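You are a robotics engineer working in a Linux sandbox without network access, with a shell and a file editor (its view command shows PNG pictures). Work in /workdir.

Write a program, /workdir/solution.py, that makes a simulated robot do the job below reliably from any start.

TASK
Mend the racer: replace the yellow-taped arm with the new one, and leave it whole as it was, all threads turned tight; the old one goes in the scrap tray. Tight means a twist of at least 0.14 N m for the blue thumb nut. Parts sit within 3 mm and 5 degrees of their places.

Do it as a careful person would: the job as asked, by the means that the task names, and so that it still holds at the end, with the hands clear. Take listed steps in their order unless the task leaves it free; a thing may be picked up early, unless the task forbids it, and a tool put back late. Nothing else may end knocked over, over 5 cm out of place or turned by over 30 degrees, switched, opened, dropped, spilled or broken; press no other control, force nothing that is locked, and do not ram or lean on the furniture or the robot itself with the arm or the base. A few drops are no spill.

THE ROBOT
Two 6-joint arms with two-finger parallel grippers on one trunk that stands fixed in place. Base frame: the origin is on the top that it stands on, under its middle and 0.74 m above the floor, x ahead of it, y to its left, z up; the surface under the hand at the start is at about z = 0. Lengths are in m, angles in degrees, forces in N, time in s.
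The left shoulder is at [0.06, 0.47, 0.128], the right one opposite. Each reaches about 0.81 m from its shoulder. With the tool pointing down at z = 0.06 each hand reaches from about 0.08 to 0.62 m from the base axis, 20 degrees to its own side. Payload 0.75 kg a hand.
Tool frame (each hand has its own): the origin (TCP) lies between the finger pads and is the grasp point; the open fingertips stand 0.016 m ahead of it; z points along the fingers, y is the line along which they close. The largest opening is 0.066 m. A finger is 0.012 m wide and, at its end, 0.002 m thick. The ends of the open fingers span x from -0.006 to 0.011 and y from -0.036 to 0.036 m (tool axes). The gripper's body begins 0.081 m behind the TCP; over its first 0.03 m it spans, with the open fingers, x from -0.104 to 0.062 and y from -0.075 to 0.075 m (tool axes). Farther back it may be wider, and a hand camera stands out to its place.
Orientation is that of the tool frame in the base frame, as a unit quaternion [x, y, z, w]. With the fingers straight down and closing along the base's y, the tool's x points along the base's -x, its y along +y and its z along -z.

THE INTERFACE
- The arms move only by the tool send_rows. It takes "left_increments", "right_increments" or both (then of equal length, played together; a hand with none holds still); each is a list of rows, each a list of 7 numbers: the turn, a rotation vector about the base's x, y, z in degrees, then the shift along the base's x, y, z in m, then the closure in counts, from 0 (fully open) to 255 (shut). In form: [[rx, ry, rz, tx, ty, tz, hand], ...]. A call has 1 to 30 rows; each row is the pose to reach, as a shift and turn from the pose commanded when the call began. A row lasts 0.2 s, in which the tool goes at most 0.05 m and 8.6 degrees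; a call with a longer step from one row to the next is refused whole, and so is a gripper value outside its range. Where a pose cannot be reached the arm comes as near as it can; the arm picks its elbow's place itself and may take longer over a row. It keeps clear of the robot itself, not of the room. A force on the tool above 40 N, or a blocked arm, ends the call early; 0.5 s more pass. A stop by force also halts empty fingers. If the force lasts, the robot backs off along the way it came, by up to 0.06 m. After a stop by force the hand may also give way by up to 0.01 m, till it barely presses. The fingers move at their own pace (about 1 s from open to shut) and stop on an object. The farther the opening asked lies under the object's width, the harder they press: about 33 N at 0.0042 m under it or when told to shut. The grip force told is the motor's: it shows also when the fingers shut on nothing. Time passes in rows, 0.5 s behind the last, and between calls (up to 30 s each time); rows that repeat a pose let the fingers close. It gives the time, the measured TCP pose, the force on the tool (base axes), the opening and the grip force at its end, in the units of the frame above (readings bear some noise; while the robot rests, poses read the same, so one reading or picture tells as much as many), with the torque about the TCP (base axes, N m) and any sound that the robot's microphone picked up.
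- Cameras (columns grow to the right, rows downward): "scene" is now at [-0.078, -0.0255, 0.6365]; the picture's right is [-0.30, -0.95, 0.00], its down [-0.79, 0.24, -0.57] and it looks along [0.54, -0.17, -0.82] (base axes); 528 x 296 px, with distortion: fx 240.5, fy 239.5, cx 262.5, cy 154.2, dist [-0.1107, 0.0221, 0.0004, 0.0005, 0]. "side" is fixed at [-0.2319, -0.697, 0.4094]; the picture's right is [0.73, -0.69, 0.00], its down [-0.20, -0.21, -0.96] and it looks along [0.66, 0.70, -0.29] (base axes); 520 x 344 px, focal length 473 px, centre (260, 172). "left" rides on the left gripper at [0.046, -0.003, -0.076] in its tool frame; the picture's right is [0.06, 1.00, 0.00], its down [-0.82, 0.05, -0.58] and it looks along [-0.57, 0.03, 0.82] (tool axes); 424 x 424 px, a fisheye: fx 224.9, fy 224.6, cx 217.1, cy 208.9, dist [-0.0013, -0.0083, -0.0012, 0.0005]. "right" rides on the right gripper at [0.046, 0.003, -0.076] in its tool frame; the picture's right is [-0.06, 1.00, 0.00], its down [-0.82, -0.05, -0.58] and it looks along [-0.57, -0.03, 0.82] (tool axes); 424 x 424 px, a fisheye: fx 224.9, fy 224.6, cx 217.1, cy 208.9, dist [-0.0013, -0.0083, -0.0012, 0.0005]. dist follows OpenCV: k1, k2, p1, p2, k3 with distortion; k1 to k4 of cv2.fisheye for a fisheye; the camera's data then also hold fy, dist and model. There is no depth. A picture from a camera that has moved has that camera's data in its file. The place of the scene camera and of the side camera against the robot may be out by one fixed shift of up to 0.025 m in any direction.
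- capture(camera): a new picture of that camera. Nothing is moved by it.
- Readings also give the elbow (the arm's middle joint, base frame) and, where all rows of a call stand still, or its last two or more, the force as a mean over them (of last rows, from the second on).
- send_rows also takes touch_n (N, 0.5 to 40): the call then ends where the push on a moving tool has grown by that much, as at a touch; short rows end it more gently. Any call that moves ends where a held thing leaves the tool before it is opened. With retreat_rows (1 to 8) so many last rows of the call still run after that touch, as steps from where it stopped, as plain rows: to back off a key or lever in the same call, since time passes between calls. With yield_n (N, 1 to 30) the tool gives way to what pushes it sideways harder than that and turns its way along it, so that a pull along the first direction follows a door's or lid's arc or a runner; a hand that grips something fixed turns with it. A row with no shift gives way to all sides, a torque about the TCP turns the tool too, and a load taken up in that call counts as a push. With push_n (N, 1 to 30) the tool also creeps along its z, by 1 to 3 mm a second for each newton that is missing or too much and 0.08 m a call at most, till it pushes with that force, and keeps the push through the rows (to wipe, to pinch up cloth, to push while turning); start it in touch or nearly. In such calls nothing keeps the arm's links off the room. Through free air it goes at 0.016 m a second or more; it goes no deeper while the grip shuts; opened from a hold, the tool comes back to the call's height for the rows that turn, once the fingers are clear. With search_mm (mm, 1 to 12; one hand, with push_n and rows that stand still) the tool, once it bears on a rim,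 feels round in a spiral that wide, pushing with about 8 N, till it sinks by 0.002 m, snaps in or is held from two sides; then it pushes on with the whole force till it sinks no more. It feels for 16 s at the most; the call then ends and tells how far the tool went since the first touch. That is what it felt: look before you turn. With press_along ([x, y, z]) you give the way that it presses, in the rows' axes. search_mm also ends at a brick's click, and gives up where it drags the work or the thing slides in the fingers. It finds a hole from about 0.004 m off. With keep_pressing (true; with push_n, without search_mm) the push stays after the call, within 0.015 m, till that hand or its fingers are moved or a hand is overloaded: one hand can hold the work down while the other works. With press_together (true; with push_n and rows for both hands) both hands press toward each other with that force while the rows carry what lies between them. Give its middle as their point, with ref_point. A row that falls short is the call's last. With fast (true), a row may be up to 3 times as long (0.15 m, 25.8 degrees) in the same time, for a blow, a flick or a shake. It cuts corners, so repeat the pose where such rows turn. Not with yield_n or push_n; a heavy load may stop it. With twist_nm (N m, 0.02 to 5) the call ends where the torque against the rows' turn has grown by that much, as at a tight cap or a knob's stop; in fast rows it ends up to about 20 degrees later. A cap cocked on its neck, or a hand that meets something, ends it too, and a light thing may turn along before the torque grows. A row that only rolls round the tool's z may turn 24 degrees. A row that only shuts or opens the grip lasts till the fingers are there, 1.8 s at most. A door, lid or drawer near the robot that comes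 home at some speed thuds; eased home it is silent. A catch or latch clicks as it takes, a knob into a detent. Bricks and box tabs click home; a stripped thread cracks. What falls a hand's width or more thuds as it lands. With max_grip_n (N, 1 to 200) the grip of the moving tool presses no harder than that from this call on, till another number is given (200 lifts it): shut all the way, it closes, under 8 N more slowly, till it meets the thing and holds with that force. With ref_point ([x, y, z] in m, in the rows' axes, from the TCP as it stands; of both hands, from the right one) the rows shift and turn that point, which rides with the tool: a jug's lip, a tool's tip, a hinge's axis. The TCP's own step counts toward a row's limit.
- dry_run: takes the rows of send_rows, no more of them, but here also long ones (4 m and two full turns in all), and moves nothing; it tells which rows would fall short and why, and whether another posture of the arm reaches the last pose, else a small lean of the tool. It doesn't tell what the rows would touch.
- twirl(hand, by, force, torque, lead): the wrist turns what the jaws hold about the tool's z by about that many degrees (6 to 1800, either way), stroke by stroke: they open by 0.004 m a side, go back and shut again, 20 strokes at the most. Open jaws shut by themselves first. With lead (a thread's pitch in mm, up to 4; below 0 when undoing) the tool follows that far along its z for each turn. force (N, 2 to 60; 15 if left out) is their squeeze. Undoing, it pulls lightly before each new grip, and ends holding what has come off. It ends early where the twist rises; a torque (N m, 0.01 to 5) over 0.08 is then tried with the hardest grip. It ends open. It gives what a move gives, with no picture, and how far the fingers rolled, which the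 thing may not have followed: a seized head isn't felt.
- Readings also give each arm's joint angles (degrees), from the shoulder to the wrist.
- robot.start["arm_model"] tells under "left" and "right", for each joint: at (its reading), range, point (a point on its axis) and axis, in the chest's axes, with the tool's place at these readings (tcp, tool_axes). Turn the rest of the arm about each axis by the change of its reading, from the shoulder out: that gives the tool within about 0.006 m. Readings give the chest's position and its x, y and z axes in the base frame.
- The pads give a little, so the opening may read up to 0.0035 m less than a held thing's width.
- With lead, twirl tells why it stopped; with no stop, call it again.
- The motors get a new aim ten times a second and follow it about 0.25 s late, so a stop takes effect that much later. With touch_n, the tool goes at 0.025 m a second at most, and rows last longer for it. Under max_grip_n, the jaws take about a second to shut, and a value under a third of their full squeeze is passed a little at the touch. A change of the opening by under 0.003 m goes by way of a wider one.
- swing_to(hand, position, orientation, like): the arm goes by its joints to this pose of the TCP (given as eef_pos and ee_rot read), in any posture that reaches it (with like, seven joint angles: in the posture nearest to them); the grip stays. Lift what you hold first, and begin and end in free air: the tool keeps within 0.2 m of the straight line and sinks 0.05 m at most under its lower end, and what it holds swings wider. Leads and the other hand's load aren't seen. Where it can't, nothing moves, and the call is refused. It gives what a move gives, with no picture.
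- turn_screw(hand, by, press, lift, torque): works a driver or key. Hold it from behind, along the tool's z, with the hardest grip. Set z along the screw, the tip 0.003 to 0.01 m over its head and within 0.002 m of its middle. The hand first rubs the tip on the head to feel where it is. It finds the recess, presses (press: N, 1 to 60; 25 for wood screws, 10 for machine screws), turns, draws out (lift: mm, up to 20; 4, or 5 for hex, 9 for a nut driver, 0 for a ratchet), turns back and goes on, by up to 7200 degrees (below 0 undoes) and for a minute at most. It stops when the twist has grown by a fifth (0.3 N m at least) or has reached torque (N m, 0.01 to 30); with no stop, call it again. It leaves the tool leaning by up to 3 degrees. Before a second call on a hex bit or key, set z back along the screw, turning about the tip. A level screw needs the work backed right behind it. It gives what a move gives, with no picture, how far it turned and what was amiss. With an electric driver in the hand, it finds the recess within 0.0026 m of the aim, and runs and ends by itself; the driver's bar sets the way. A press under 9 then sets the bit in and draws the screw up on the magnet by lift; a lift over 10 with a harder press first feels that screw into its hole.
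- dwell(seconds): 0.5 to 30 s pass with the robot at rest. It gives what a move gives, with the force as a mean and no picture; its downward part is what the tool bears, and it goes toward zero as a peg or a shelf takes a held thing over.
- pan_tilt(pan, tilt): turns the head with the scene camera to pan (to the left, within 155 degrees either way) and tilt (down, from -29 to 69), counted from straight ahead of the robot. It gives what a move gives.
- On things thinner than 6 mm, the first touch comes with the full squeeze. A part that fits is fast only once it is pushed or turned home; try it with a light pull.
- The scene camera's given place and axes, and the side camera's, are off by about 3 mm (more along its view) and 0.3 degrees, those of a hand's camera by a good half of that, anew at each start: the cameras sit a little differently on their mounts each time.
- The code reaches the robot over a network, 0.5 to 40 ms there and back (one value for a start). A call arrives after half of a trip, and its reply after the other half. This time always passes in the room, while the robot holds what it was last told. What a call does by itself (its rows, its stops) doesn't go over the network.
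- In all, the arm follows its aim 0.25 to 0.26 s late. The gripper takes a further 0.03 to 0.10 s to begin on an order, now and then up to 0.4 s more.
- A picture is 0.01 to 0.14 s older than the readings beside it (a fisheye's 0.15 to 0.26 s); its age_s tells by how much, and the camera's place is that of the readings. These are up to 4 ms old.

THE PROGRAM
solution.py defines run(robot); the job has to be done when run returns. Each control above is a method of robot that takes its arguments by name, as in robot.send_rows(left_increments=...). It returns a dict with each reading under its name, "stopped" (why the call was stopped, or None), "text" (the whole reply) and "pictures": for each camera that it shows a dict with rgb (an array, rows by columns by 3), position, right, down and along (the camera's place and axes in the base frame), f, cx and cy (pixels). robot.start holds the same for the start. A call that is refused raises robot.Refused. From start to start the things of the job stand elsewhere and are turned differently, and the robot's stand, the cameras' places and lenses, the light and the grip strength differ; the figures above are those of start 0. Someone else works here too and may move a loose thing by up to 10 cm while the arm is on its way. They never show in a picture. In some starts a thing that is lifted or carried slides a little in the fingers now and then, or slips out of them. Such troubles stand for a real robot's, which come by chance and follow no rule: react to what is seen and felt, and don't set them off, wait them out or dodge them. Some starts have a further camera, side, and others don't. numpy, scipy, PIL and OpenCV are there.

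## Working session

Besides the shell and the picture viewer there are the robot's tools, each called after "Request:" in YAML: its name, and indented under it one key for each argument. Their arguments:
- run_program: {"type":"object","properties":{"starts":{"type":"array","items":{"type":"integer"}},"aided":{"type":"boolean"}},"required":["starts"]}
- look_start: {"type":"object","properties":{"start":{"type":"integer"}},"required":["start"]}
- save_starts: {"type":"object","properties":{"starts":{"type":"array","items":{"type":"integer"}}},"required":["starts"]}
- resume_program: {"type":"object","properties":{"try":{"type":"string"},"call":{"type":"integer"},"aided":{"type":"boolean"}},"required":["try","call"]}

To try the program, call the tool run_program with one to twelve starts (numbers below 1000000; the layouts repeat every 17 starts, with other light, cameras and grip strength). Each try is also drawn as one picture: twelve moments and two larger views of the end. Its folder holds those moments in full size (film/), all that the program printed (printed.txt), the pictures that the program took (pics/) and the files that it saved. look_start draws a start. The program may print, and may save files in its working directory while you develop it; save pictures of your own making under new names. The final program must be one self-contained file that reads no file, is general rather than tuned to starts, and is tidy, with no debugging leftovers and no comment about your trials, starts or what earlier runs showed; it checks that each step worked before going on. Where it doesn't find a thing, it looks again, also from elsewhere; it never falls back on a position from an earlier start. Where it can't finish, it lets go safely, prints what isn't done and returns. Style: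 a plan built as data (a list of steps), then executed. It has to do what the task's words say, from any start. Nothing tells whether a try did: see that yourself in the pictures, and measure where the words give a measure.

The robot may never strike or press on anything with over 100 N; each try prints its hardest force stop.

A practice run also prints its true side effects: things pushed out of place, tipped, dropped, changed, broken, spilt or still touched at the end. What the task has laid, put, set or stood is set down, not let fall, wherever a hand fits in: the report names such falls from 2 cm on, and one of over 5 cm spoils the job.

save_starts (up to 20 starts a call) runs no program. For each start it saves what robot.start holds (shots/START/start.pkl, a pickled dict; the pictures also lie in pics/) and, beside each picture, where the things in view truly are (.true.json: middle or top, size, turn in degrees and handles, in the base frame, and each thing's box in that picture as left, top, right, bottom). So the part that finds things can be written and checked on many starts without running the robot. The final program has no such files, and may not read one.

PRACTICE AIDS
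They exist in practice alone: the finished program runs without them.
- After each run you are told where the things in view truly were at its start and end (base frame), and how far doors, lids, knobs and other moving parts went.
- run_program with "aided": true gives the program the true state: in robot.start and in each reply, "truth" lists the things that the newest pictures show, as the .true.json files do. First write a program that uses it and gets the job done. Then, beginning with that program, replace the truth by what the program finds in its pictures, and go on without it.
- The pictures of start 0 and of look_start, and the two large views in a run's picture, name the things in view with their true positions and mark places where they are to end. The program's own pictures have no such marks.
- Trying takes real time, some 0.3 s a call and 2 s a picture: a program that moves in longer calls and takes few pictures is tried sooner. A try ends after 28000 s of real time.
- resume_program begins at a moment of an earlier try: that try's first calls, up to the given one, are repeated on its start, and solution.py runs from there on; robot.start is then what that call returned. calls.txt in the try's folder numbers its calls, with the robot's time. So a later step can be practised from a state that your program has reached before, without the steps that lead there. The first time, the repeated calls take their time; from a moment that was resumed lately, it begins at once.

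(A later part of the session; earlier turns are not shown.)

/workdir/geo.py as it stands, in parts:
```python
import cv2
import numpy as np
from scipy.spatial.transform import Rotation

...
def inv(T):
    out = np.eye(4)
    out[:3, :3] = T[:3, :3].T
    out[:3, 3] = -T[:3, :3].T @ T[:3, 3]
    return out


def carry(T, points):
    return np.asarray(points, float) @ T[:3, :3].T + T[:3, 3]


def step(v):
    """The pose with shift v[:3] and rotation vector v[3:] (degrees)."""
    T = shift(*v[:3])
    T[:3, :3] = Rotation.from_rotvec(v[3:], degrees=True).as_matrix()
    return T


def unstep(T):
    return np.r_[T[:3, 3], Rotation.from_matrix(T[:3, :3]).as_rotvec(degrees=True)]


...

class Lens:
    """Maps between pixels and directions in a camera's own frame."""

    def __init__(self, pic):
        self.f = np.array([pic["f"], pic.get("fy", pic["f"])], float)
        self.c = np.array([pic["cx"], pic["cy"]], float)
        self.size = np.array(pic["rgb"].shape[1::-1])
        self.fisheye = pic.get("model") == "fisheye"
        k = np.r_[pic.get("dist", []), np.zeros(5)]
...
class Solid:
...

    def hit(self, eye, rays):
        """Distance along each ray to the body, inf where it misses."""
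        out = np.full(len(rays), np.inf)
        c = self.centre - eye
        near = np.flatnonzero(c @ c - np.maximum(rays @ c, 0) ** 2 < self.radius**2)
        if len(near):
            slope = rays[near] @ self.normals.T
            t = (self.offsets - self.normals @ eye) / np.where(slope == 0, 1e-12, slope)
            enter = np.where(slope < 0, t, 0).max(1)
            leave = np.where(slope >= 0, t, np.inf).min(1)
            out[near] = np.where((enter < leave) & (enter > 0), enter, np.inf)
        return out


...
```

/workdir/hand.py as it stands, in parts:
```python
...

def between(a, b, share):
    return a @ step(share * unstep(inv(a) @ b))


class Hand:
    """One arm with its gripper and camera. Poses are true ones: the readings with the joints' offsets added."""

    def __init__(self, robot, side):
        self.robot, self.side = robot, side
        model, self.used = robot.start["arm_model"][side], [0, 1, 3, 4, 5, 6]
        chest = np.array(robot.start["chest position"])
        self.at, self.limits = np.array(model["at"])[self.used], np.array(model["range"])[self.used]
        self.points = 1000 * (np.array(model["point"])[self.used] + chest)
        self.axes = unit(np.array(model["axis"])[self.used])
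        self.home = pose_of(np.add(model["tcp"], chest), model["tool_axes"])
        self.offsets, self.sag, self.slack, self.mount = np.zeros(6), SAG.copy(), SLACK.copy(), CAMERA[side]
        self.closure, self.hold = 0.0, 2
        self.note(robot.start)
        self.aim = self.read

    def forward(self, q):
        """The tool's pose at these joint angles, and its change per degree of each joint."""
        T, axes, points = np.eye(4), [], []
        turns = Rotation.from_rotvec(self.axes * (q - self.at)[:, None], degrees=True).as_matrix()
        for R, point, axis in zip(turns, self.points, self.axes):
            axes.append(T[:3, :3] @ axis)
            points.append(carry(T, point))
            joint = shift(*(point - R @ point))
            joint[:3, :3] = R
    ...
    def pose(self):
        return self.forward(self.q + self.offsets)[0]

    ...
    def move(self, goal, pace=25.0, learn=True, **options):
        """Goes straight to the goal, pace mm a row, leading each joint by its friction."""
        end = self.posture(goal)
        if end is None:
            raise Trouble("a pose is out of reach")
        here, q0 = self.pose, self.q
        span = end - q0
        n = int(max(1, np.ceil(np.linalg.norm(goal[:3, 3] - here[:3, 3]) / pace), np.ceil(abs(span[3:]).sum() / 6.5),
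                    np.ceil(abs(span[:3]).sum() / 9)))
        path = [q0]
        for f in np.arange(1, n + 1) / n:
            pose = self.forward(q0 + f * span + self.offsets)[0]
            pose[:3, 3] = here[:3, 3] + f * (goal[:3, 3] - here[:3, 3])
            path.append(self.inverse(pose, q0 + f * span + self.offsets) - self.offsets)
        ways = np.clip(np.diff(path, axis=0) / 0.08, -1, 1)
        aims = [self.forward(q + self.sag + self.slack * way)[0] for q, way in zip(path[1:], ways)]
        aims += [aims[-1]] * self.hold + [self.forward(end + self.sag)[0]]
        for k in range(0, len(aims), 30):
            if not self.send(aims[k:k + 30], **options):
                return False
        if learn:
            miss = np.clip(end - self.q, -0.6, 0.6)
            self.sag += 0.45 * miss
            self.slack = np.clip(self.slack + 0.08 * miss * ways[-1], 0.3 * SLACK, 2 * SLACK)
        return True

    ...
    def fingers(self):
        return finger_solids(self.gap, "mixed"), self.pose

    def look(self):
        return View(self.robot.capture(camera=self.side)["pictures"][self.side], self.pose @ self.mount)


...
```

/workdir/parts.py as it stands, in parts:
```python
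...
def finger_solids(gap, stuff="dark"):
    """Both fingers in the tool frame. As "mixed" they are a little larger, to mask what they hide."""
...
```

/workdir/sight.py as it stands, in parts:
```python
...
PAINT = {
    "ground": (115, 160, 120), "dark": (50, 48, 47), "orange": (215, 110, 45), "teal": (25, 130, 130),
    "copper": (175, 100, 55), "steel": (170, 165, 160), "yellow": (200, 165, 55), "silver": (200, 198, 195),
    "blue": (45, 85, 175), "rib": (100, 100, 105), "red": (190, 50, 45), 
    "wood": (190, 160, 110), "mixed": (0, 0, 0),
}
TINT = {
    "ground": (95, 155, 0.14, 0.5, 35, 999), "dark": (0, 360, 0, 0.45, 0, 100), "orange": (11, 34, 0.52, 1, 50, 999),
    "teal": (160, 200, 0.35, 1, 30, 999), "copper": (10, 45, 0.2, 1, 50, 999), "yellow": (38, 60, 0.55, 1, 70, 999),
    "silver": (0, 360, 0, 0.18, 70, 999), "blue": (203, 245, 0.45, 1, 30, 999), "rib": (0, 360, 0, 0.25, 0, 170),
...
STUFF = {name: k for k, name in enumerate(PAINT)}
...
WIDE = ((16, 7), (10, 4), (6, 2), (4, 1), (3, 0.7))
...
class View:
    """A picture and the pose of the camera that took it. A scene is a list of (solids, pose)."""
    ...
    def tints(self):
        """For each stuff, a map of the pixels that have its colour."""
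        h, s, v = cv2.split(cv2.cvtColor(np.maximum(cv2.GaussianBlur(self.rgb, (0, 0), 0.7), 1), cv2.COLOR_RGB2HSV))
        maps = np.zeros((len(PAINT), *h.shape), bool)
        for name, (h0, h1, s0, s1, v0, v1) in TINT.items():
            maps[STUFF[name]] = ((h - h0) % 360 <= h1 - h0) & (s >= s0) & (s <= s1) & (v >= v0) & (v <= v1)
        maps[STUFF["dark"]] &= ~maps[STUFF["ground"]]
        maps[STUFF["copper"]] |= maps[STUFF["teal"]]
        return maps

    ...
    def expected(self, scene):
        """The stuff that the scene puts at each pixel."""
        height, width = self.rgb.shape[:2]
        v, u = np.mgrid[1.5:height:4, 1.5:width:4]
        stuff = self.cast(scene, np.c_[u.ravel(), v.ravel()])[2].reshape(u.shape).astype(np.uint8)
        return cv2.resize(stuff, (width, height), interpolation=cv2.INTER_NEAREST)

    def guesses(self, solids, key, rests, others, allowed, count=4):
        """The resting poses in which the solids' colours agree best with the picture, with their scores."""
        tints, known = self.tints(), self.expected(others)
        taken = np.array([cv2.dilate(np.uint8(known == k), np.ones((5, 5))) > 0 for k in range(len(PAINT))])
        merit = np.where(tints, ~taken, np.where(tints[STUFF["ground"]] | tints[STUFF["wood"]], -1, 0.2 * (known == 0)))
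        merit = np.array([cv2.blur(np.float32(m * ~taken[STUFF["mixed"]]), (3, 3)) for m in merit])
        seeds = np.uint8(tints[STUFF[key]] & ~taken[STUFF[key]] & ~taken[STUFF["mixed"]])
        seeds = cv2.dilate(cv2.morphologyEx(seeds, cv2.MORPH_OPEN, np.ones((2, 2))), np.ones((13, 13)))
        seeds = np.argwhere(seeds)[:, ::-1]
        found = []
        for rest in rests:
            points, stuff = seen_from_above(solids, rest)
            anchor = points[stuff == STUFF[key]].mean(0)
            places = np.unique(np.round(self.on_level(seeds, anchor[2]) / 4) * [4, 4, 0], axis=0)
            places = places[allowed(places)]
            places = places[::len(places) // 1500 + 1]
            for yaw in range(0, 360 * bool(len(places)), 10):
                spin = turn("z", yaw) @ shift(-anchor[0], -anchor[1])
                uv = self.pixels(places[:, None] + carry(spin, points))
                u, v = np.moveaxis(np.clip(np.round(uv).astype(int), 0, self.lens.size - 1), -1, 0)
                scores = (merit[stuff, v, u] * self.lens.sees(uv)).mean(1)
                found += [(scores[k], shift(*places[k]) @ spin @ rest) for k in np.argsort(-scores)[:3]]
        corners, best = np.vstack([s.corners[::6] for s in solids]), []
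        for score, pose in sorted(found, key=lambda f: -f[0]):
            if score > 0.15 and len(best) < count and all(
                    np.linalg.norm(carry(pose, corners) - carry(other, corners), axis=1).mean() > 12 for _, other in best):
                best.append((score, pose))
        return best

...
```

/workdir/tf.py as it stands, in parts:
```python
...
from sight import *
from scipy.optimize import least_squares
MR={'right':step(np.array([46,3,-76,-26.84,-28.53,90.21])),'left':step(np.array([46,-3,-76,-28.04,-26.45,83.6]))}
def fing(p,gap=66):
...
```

View /workdir/v/a.png

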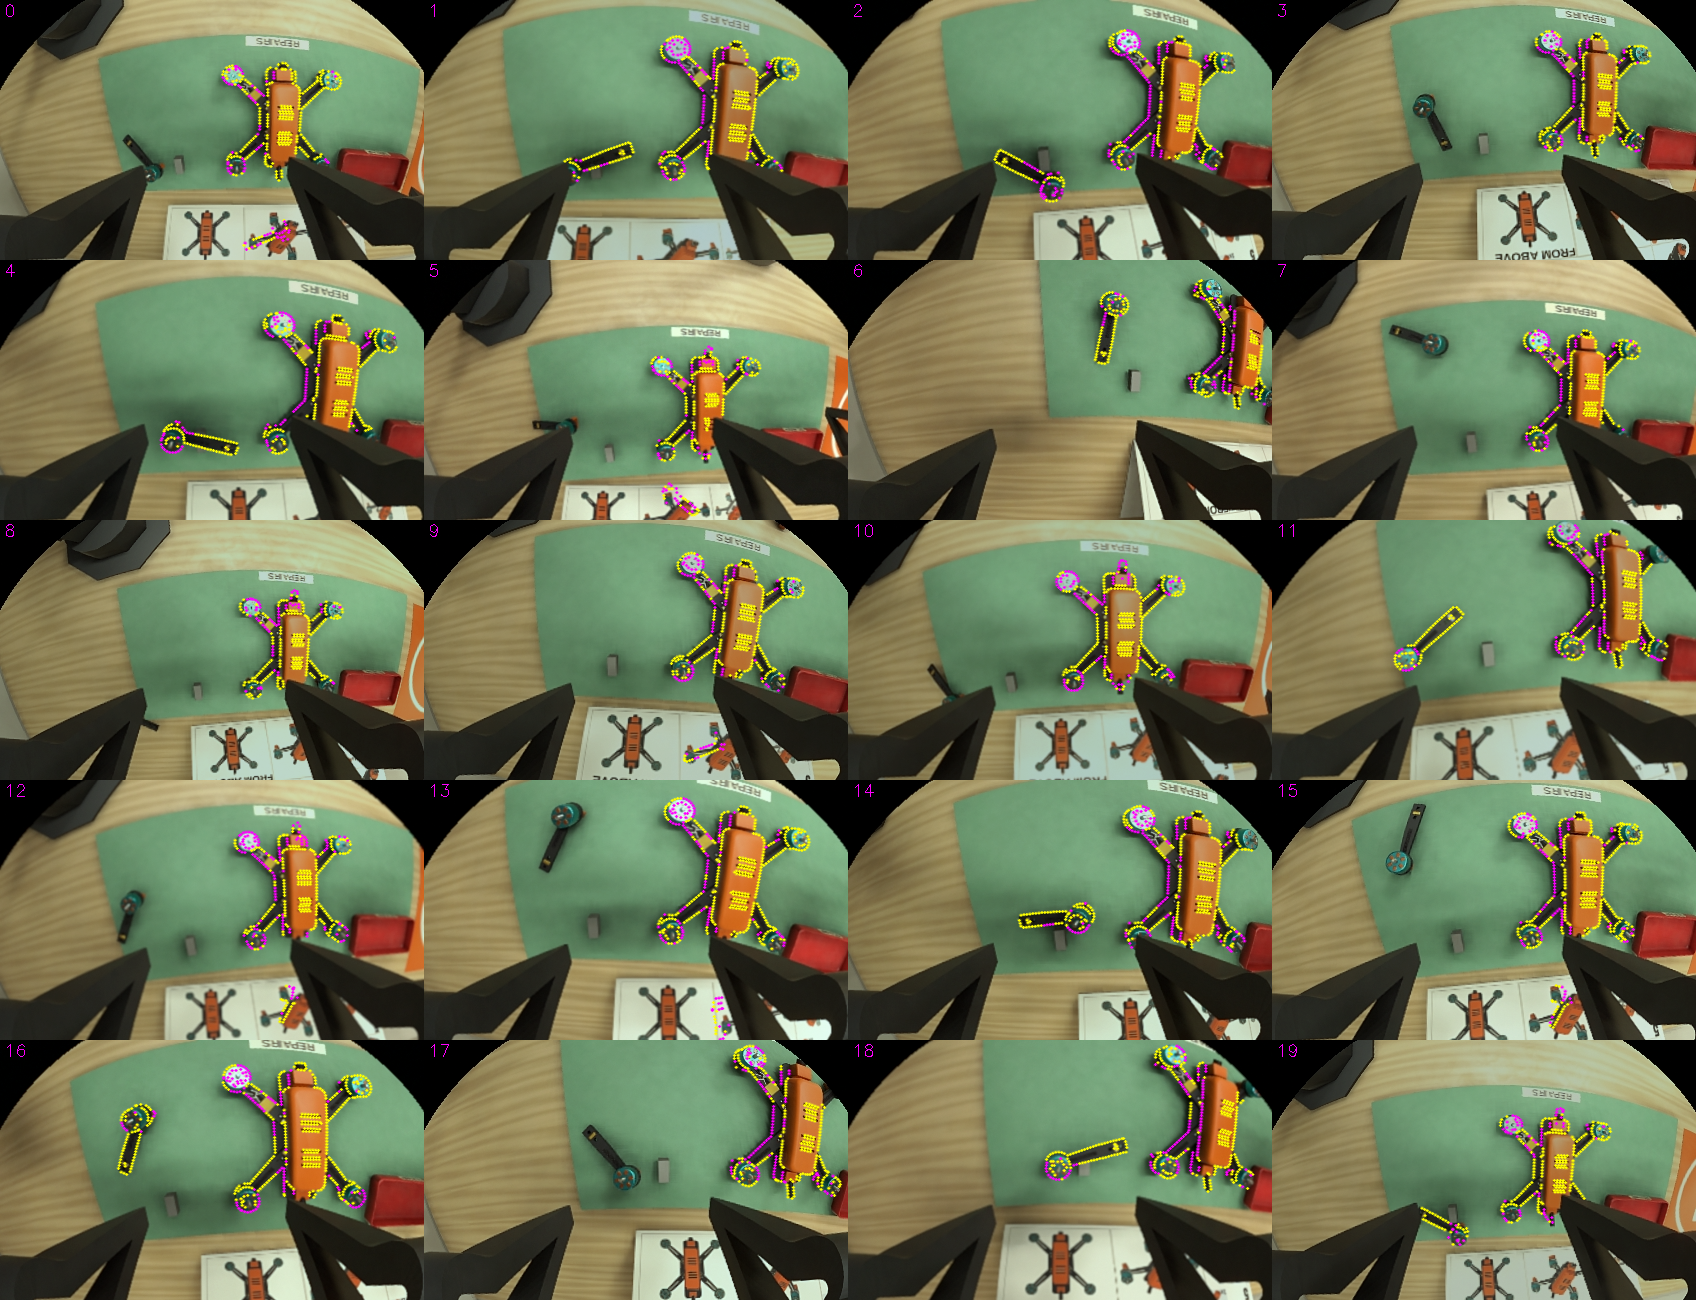

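```bash
cd /workdir && python - <<'E'
s=open('sight.py').read()
a=s.index('        tints, known = self.tints()'); b=s.index('        seeds = np.argwhere')
s=s[:a]+'''        tints, known = self.tints(), self.expected(others)
        bare = tints[STUFF["ground"]] | tints[STUFF["wood"]]
        taken = np.array([cv2.dilate(np.uint8(known == k), np.ones((5, 5))) > 0 for k in range(len(PAINT))])
        size = int(85 * self.lens.f[0] / self.eye[2, 3])
        filled = cv2.morphologyEx(np.uint8(~bare), cv2.MORPH_CLOSE, np.ones((5, 5)))
        large = cv2.morphologyEx(filled, cv2.MORPH_OPEN, cv2.getStructuringElement(cv2.MORPH_ELLIPSE, (size, size)))
        blind = taken[STUFF["mixed"]] | (large > 0)
        merit = np.where(tints, ~taken, np.where(bare, -1, 0.5 * (known == 0)))
        merit = np.array([cv2.blur(np.float32(m * ~blind), (3, 3)) for m in merit])
        seeds = cv2.blur(np.float32(tints[STUFF[key]] & ~taken[STUFF[key]] & ~blind), (13, 13)) > 0.02
'''+s[b:]
s=s.replace('"ground": (95, 155, 0.14, 0.5, 35, 999)','"ground": (90, 155, 0.14, 0.5, 66, 999)').replace('"dark": (0, 360, 0, 0.45, 0, 100)','"dark": (0, 360, 0, 0.5, 0, 100)').replace('"teal": (160, 200, 0.35, 1, 30, 999)','"teal": (156, 200, 0.3, 1, 30, 999)')
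s=s.replace('''        maps[STUFF["copper"]] |= maps[STUFF["teal"]]\n''','')
open('sight.py','w').write(s)
E
python t7.py 0 1 2 3 4 5 6 7 8 9 10 11 12 13 14 15 16 17 18 19 | cut -d'|' -f2 | cat -n
```

```text
     1	 [(0.44, 0.93, 37), (0.38, 0.94, 40), (0.32, 0.95, 39), (0.31, 0.73, 32)] 2.0 1.5
     2	 [(0.6, 0.82, 46), (0.54, 0.38, 16), (0.47, 0.15, 7), (0.47, 0.2, 8)] 1.4 1.2
     3	 [(0.75, 0.52, 40), (0.69, 0.72, 55), (0.65, 0.28, 17), (0.63, 0.27, 17)] 1.3 2.0
     4	 [(0.51, 0.85, 54), (0.36, 0.37, 19), (0.29, 0.85, 53), (0.2, 0.46, 27)] 1.5 1.8
     5	 [(0.7, 0.73, 64), (0.58, 0.51, 44), (0.54, 0.5, 40), (0.52, 0.22, 17)] 1.4 3.3
     6	 [(0.19, 0.94, 28)] 2.1 0.9
     7	 [(0.46, 0.87, 65), (0.37, 0.86, 65), (0.21, 0.87, 66), (0.19, 0.41, 30)] 1.3 1.6
     8	 [(0.35, 0.84, 57)] 0.9 1.4
     9	 [] 1.0 0.5
    10	 [(0.55, 0.7, 50), (0.55, 0.63, 34), (0.54, 0.27, 15), (0.53, 0.19, 5)] 1.3 3.2
    11	 [(0.29, 0.34, 14), (0.18, 0.38, 15), (0.17, 0.25, 13)] 1.8 1.1
    12	 [(0.29, 0.85, 67), (0.23, 0.48, 34)] 1.6 1.4
    13	 [(0.6, 0.74, 37), (0.53, 0.77, 42), (0.38, 0.36, 18), (0.29, 0.77, 41)] 1.4 1.4
    14	 [(0.54, 0.88, 75), (0.33, 0.59, 47), (0.19, 0.88, 70), (0.18, 0.5, 42)] 1.5 1.7
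    15	 [(0.59, 0.82, 66), (0.4, 0.72, 62), (0.31, 0.26, 20), (0.31, 0.39, 31)] 1.6 1.6
    16	 [(0.5, 0.9, 72), (0.25, 0.9, 72), (0.21, 0.42, 28), (0.18, 0.71, 52)] 1.8 1.8
    17	 [(0.63, 0.88, 65), (0.43, 0.53, 42), (0.36, 0.9, 71), (0.21, 0.37, 24)] 1.7 1.5
    18	 [(0.45, 0.87, 75), (0.19, 0.52, 45), (0.17, 0.46, 36)] 2.0 1.4
    19	 [(0.4, 0.84, 70), (0.22, 0.4, 27)] 1.6 1.8
    20	 [(0.58, 0.63, 27), (0.51, 0.86, 38), (0.49, 0.65, 25), (0.48, 0.43, 17)] 1.3 1.5
```

```bash
cd /workdir && python - <<'E'
s=open('geo.py').read()
s=s.replace('''    def hit(self, eye, rays):''','''    def moved(self, T):
        other = copy.copy(self)
        other.normals, other.centre, other.corners = self.normals @ T[:3, :3].T, carry(T, self.centre), carry(T, self.corners)
        other.offsets = self.offsets + other.normals @ T[:3, 3]
        other.edges = self.edges @ T[:3, :3].T + np.outer([1, 1, 0, 0], T[:3, 3])
        return other

    def distance(self, points, limit):
        """The least distance of the points from the body, limit at the most."""
        near = points[np.linalg.norm(points - self.centre, axis=1) < self.radius + limit]
        return (near @ self.normals.T - self.offsets).max(1).min(initial=limit)

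    def frame(self, spacing=3.0):
        """Points along the body's edges."""
        return np.vstack([np.linspace(a, b, int(np.linalg.norm(b - a) / spacing) + 1, endpoint=False)
                          for a, b in self.edges[:, :2]])

    def hit(self, eye, rays):''').replace('import cv2\n','import copy\n\nimport cv2\n').replace('from scipy.spatial.transform','from scipy.optimize import least_squares\nfrom scipy.spatial.transform')
s=s.replace('''class Lens:''','''def between(a, b, share):
    return a @ step(share * unstep(inv(a) @ b))


def tilt(pose):
    """The angle between the pose's z and the vertical."""
    return np.degrees(np.arccos(np.clip(pose[..., 2, 2], -1, 1)))


def heading(pose):
    return np.degrees(np.arctan2(pose[1, 0], pose[0, 0]))


class Lens:''')
open('geo.py','w').write(s)
s=open('hand.py').read()
s=s.replace('''def between(a, b, share):
    return a @ step(share * unstep(inv(a) @ b))


''','').replace('self.closure, self.hold = 0.0, 2','self.closure, self.calibrated, self.resting = 0.0, False, False').replace('[aims[-1]] * self.hold','[aims[-1]] * 2')
s=s.replace('''        self.aim = self.read

    def forward''','''        self.aim = self.read
        self.find_mount(robot.start["pictures"].get(side) or self.picture())

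    def find_mount(self, picture):
        """Places the camera on the gripper by where it sees the fingers."""
        fit = View(picture, self.mount).fit(finger_solids(self.gap), np.eye(4), [], [1, 1, 1, 0.15, 0.15, 0.15], stages=WIDE)
        if fit.share > 0.5:
            self.mount = inv(fit.pose) @ self.mount

    def forward''')
s=s.replace('''    def look(self):
        return View(self.robot.capture(camera=self.side)["pictures"][self.side], self.pose @ self.mount)''','''    def picture(self):
        return self.robot.capture(camera=self.side)["pictures"][self.side]

    def look(self):
        return View(self.picture(), self.pose @ self.mount)''')
open('hand.py','w').write(s)
E
cat tf.py | head -30; python - <<'E'
import pickle
s=pickle.load(open('/workdir/shots/0/start.pkl','rb'))
for k in ('left','right'): print(s['arm_model'][k]['range'],s['arm_model'][k]['point'][0])
E
```

```text
from dv import *
from sight import *
from scipy.optimize import least_squares
MR={'right':step(np.array([46,3,-76,-26.84,-28.53,90.21])),'left':step(np.array([46,-3,-76,-28.04,-26.45,83.6]))}
def fing(p,gap=66):
    zt,x0,x1,t,xa,xb,tb,xr0,xr1=p; S=[]
    for s in (1,-1):
        def o(x0,x1,t):
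            y=sorted([s*(gap/2),s*(gap/2+t)]); return np.array([(x1,y[1]),(x0,y[1]),(x0,y[0]),(x1,y[0])])
        S.append(Solid('dark',[(-28,o(xa,xb,tb)),(zt,o(x0,x1,t))]))
        S.append(Solid('mixed',[(-62,o(-14,20,60)),(-26,o(xa-1,xb+2,tb+6))],traced=False))
    return S
p=np.array([14,-1,9.5,2,-10,13,25,0,0.]); D=starts()
Vs=[]
for h in MR:
    for k,d in D.items(): Vs.append([h,k,View(d['pictures'][h],MR[h]),np.eye(4)])
for it in range(7):
    S=fing(p); E0=np.vstack([s.edges[:,:2] for s in S]); dE=np.stack([(np.vstack([s.edges[:,:2] for s in fing(p+.01*e)])-E0)/.01 for e in np.eye(len(p))],-1)
    H=np.eye(len(p))*.3; g=np.zeros(len(p)); sh=[]
    for v in Vs:
        f=v[2].fit(S,v[3],[],[1,1,1,.15,.15,.15],stages=((8,3),(5,2),(4,1)) if it<4 else NEAR[1:],prior=np.eye(4)); v[3]=f.pose; ln=v[2].last; sh.append(f.share)
        uv=v[2].pixels(carry(f.pose,ln['X'])); J=np.stack([((v[2].pixels(carry(f.pose,ln['X']+.01*e))-uv)*ln['n']).sum(1)/.01 for e in np.eye(3)],1)
        Dd=dE[ln['e']]; fr=ln['fr'][:,None,None]; Jp=np.einsum('ni,nik->nk',J,Dd[:,0]*(1-fr)+Dd[:,1]*fr); w=ln['sc']; r=ln['res']
        A=np.linalg.inv(J.T@(J*w[:,None])+np.eye(3)*2); B=J.T@(Jp*w[:,None]); t=f.pose[:3,3]
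        H+=Jp.T@(Jp*w[:,None])-B.T@A@B; g+=Jp.T@(w*r)-B.T@A@(J.T@(w*r)-2*t)
    p+=np.linalg.solve(H,g); print(p,np.mean(sh),np.min(sh))
for h in MR:
    T=np.array([unstep(v[3]) for v in Vs if v[0]==h]); print(h,T.mean(0),T.std(0),T[0])
mont([draw(v[2].rgb,[v[2].last],2.3,(40,140,400,300),f'{v[0]} {v[1]}') for v in [Vs[i] for i in (0,1,3,35,36,40)]],'v/a.png',2,1)
[[-175.0, 175.0], [-104.0, 70.0], [0.0, 0.0], [2.0, 178.0], [-175.0, 175.0], [-105.0, 126.0], [-175.0, 175.0]] [0.06, 0.47, -0.048]
[[-175.0, 175.0], [-104.0, 70.0], [0.0, 0.0], [2.0, 178.0], [-175.0, 175.0], [-105.0, 126.0], [-175.0, 175.0]] [0.06, -0.47, -0.048]
```

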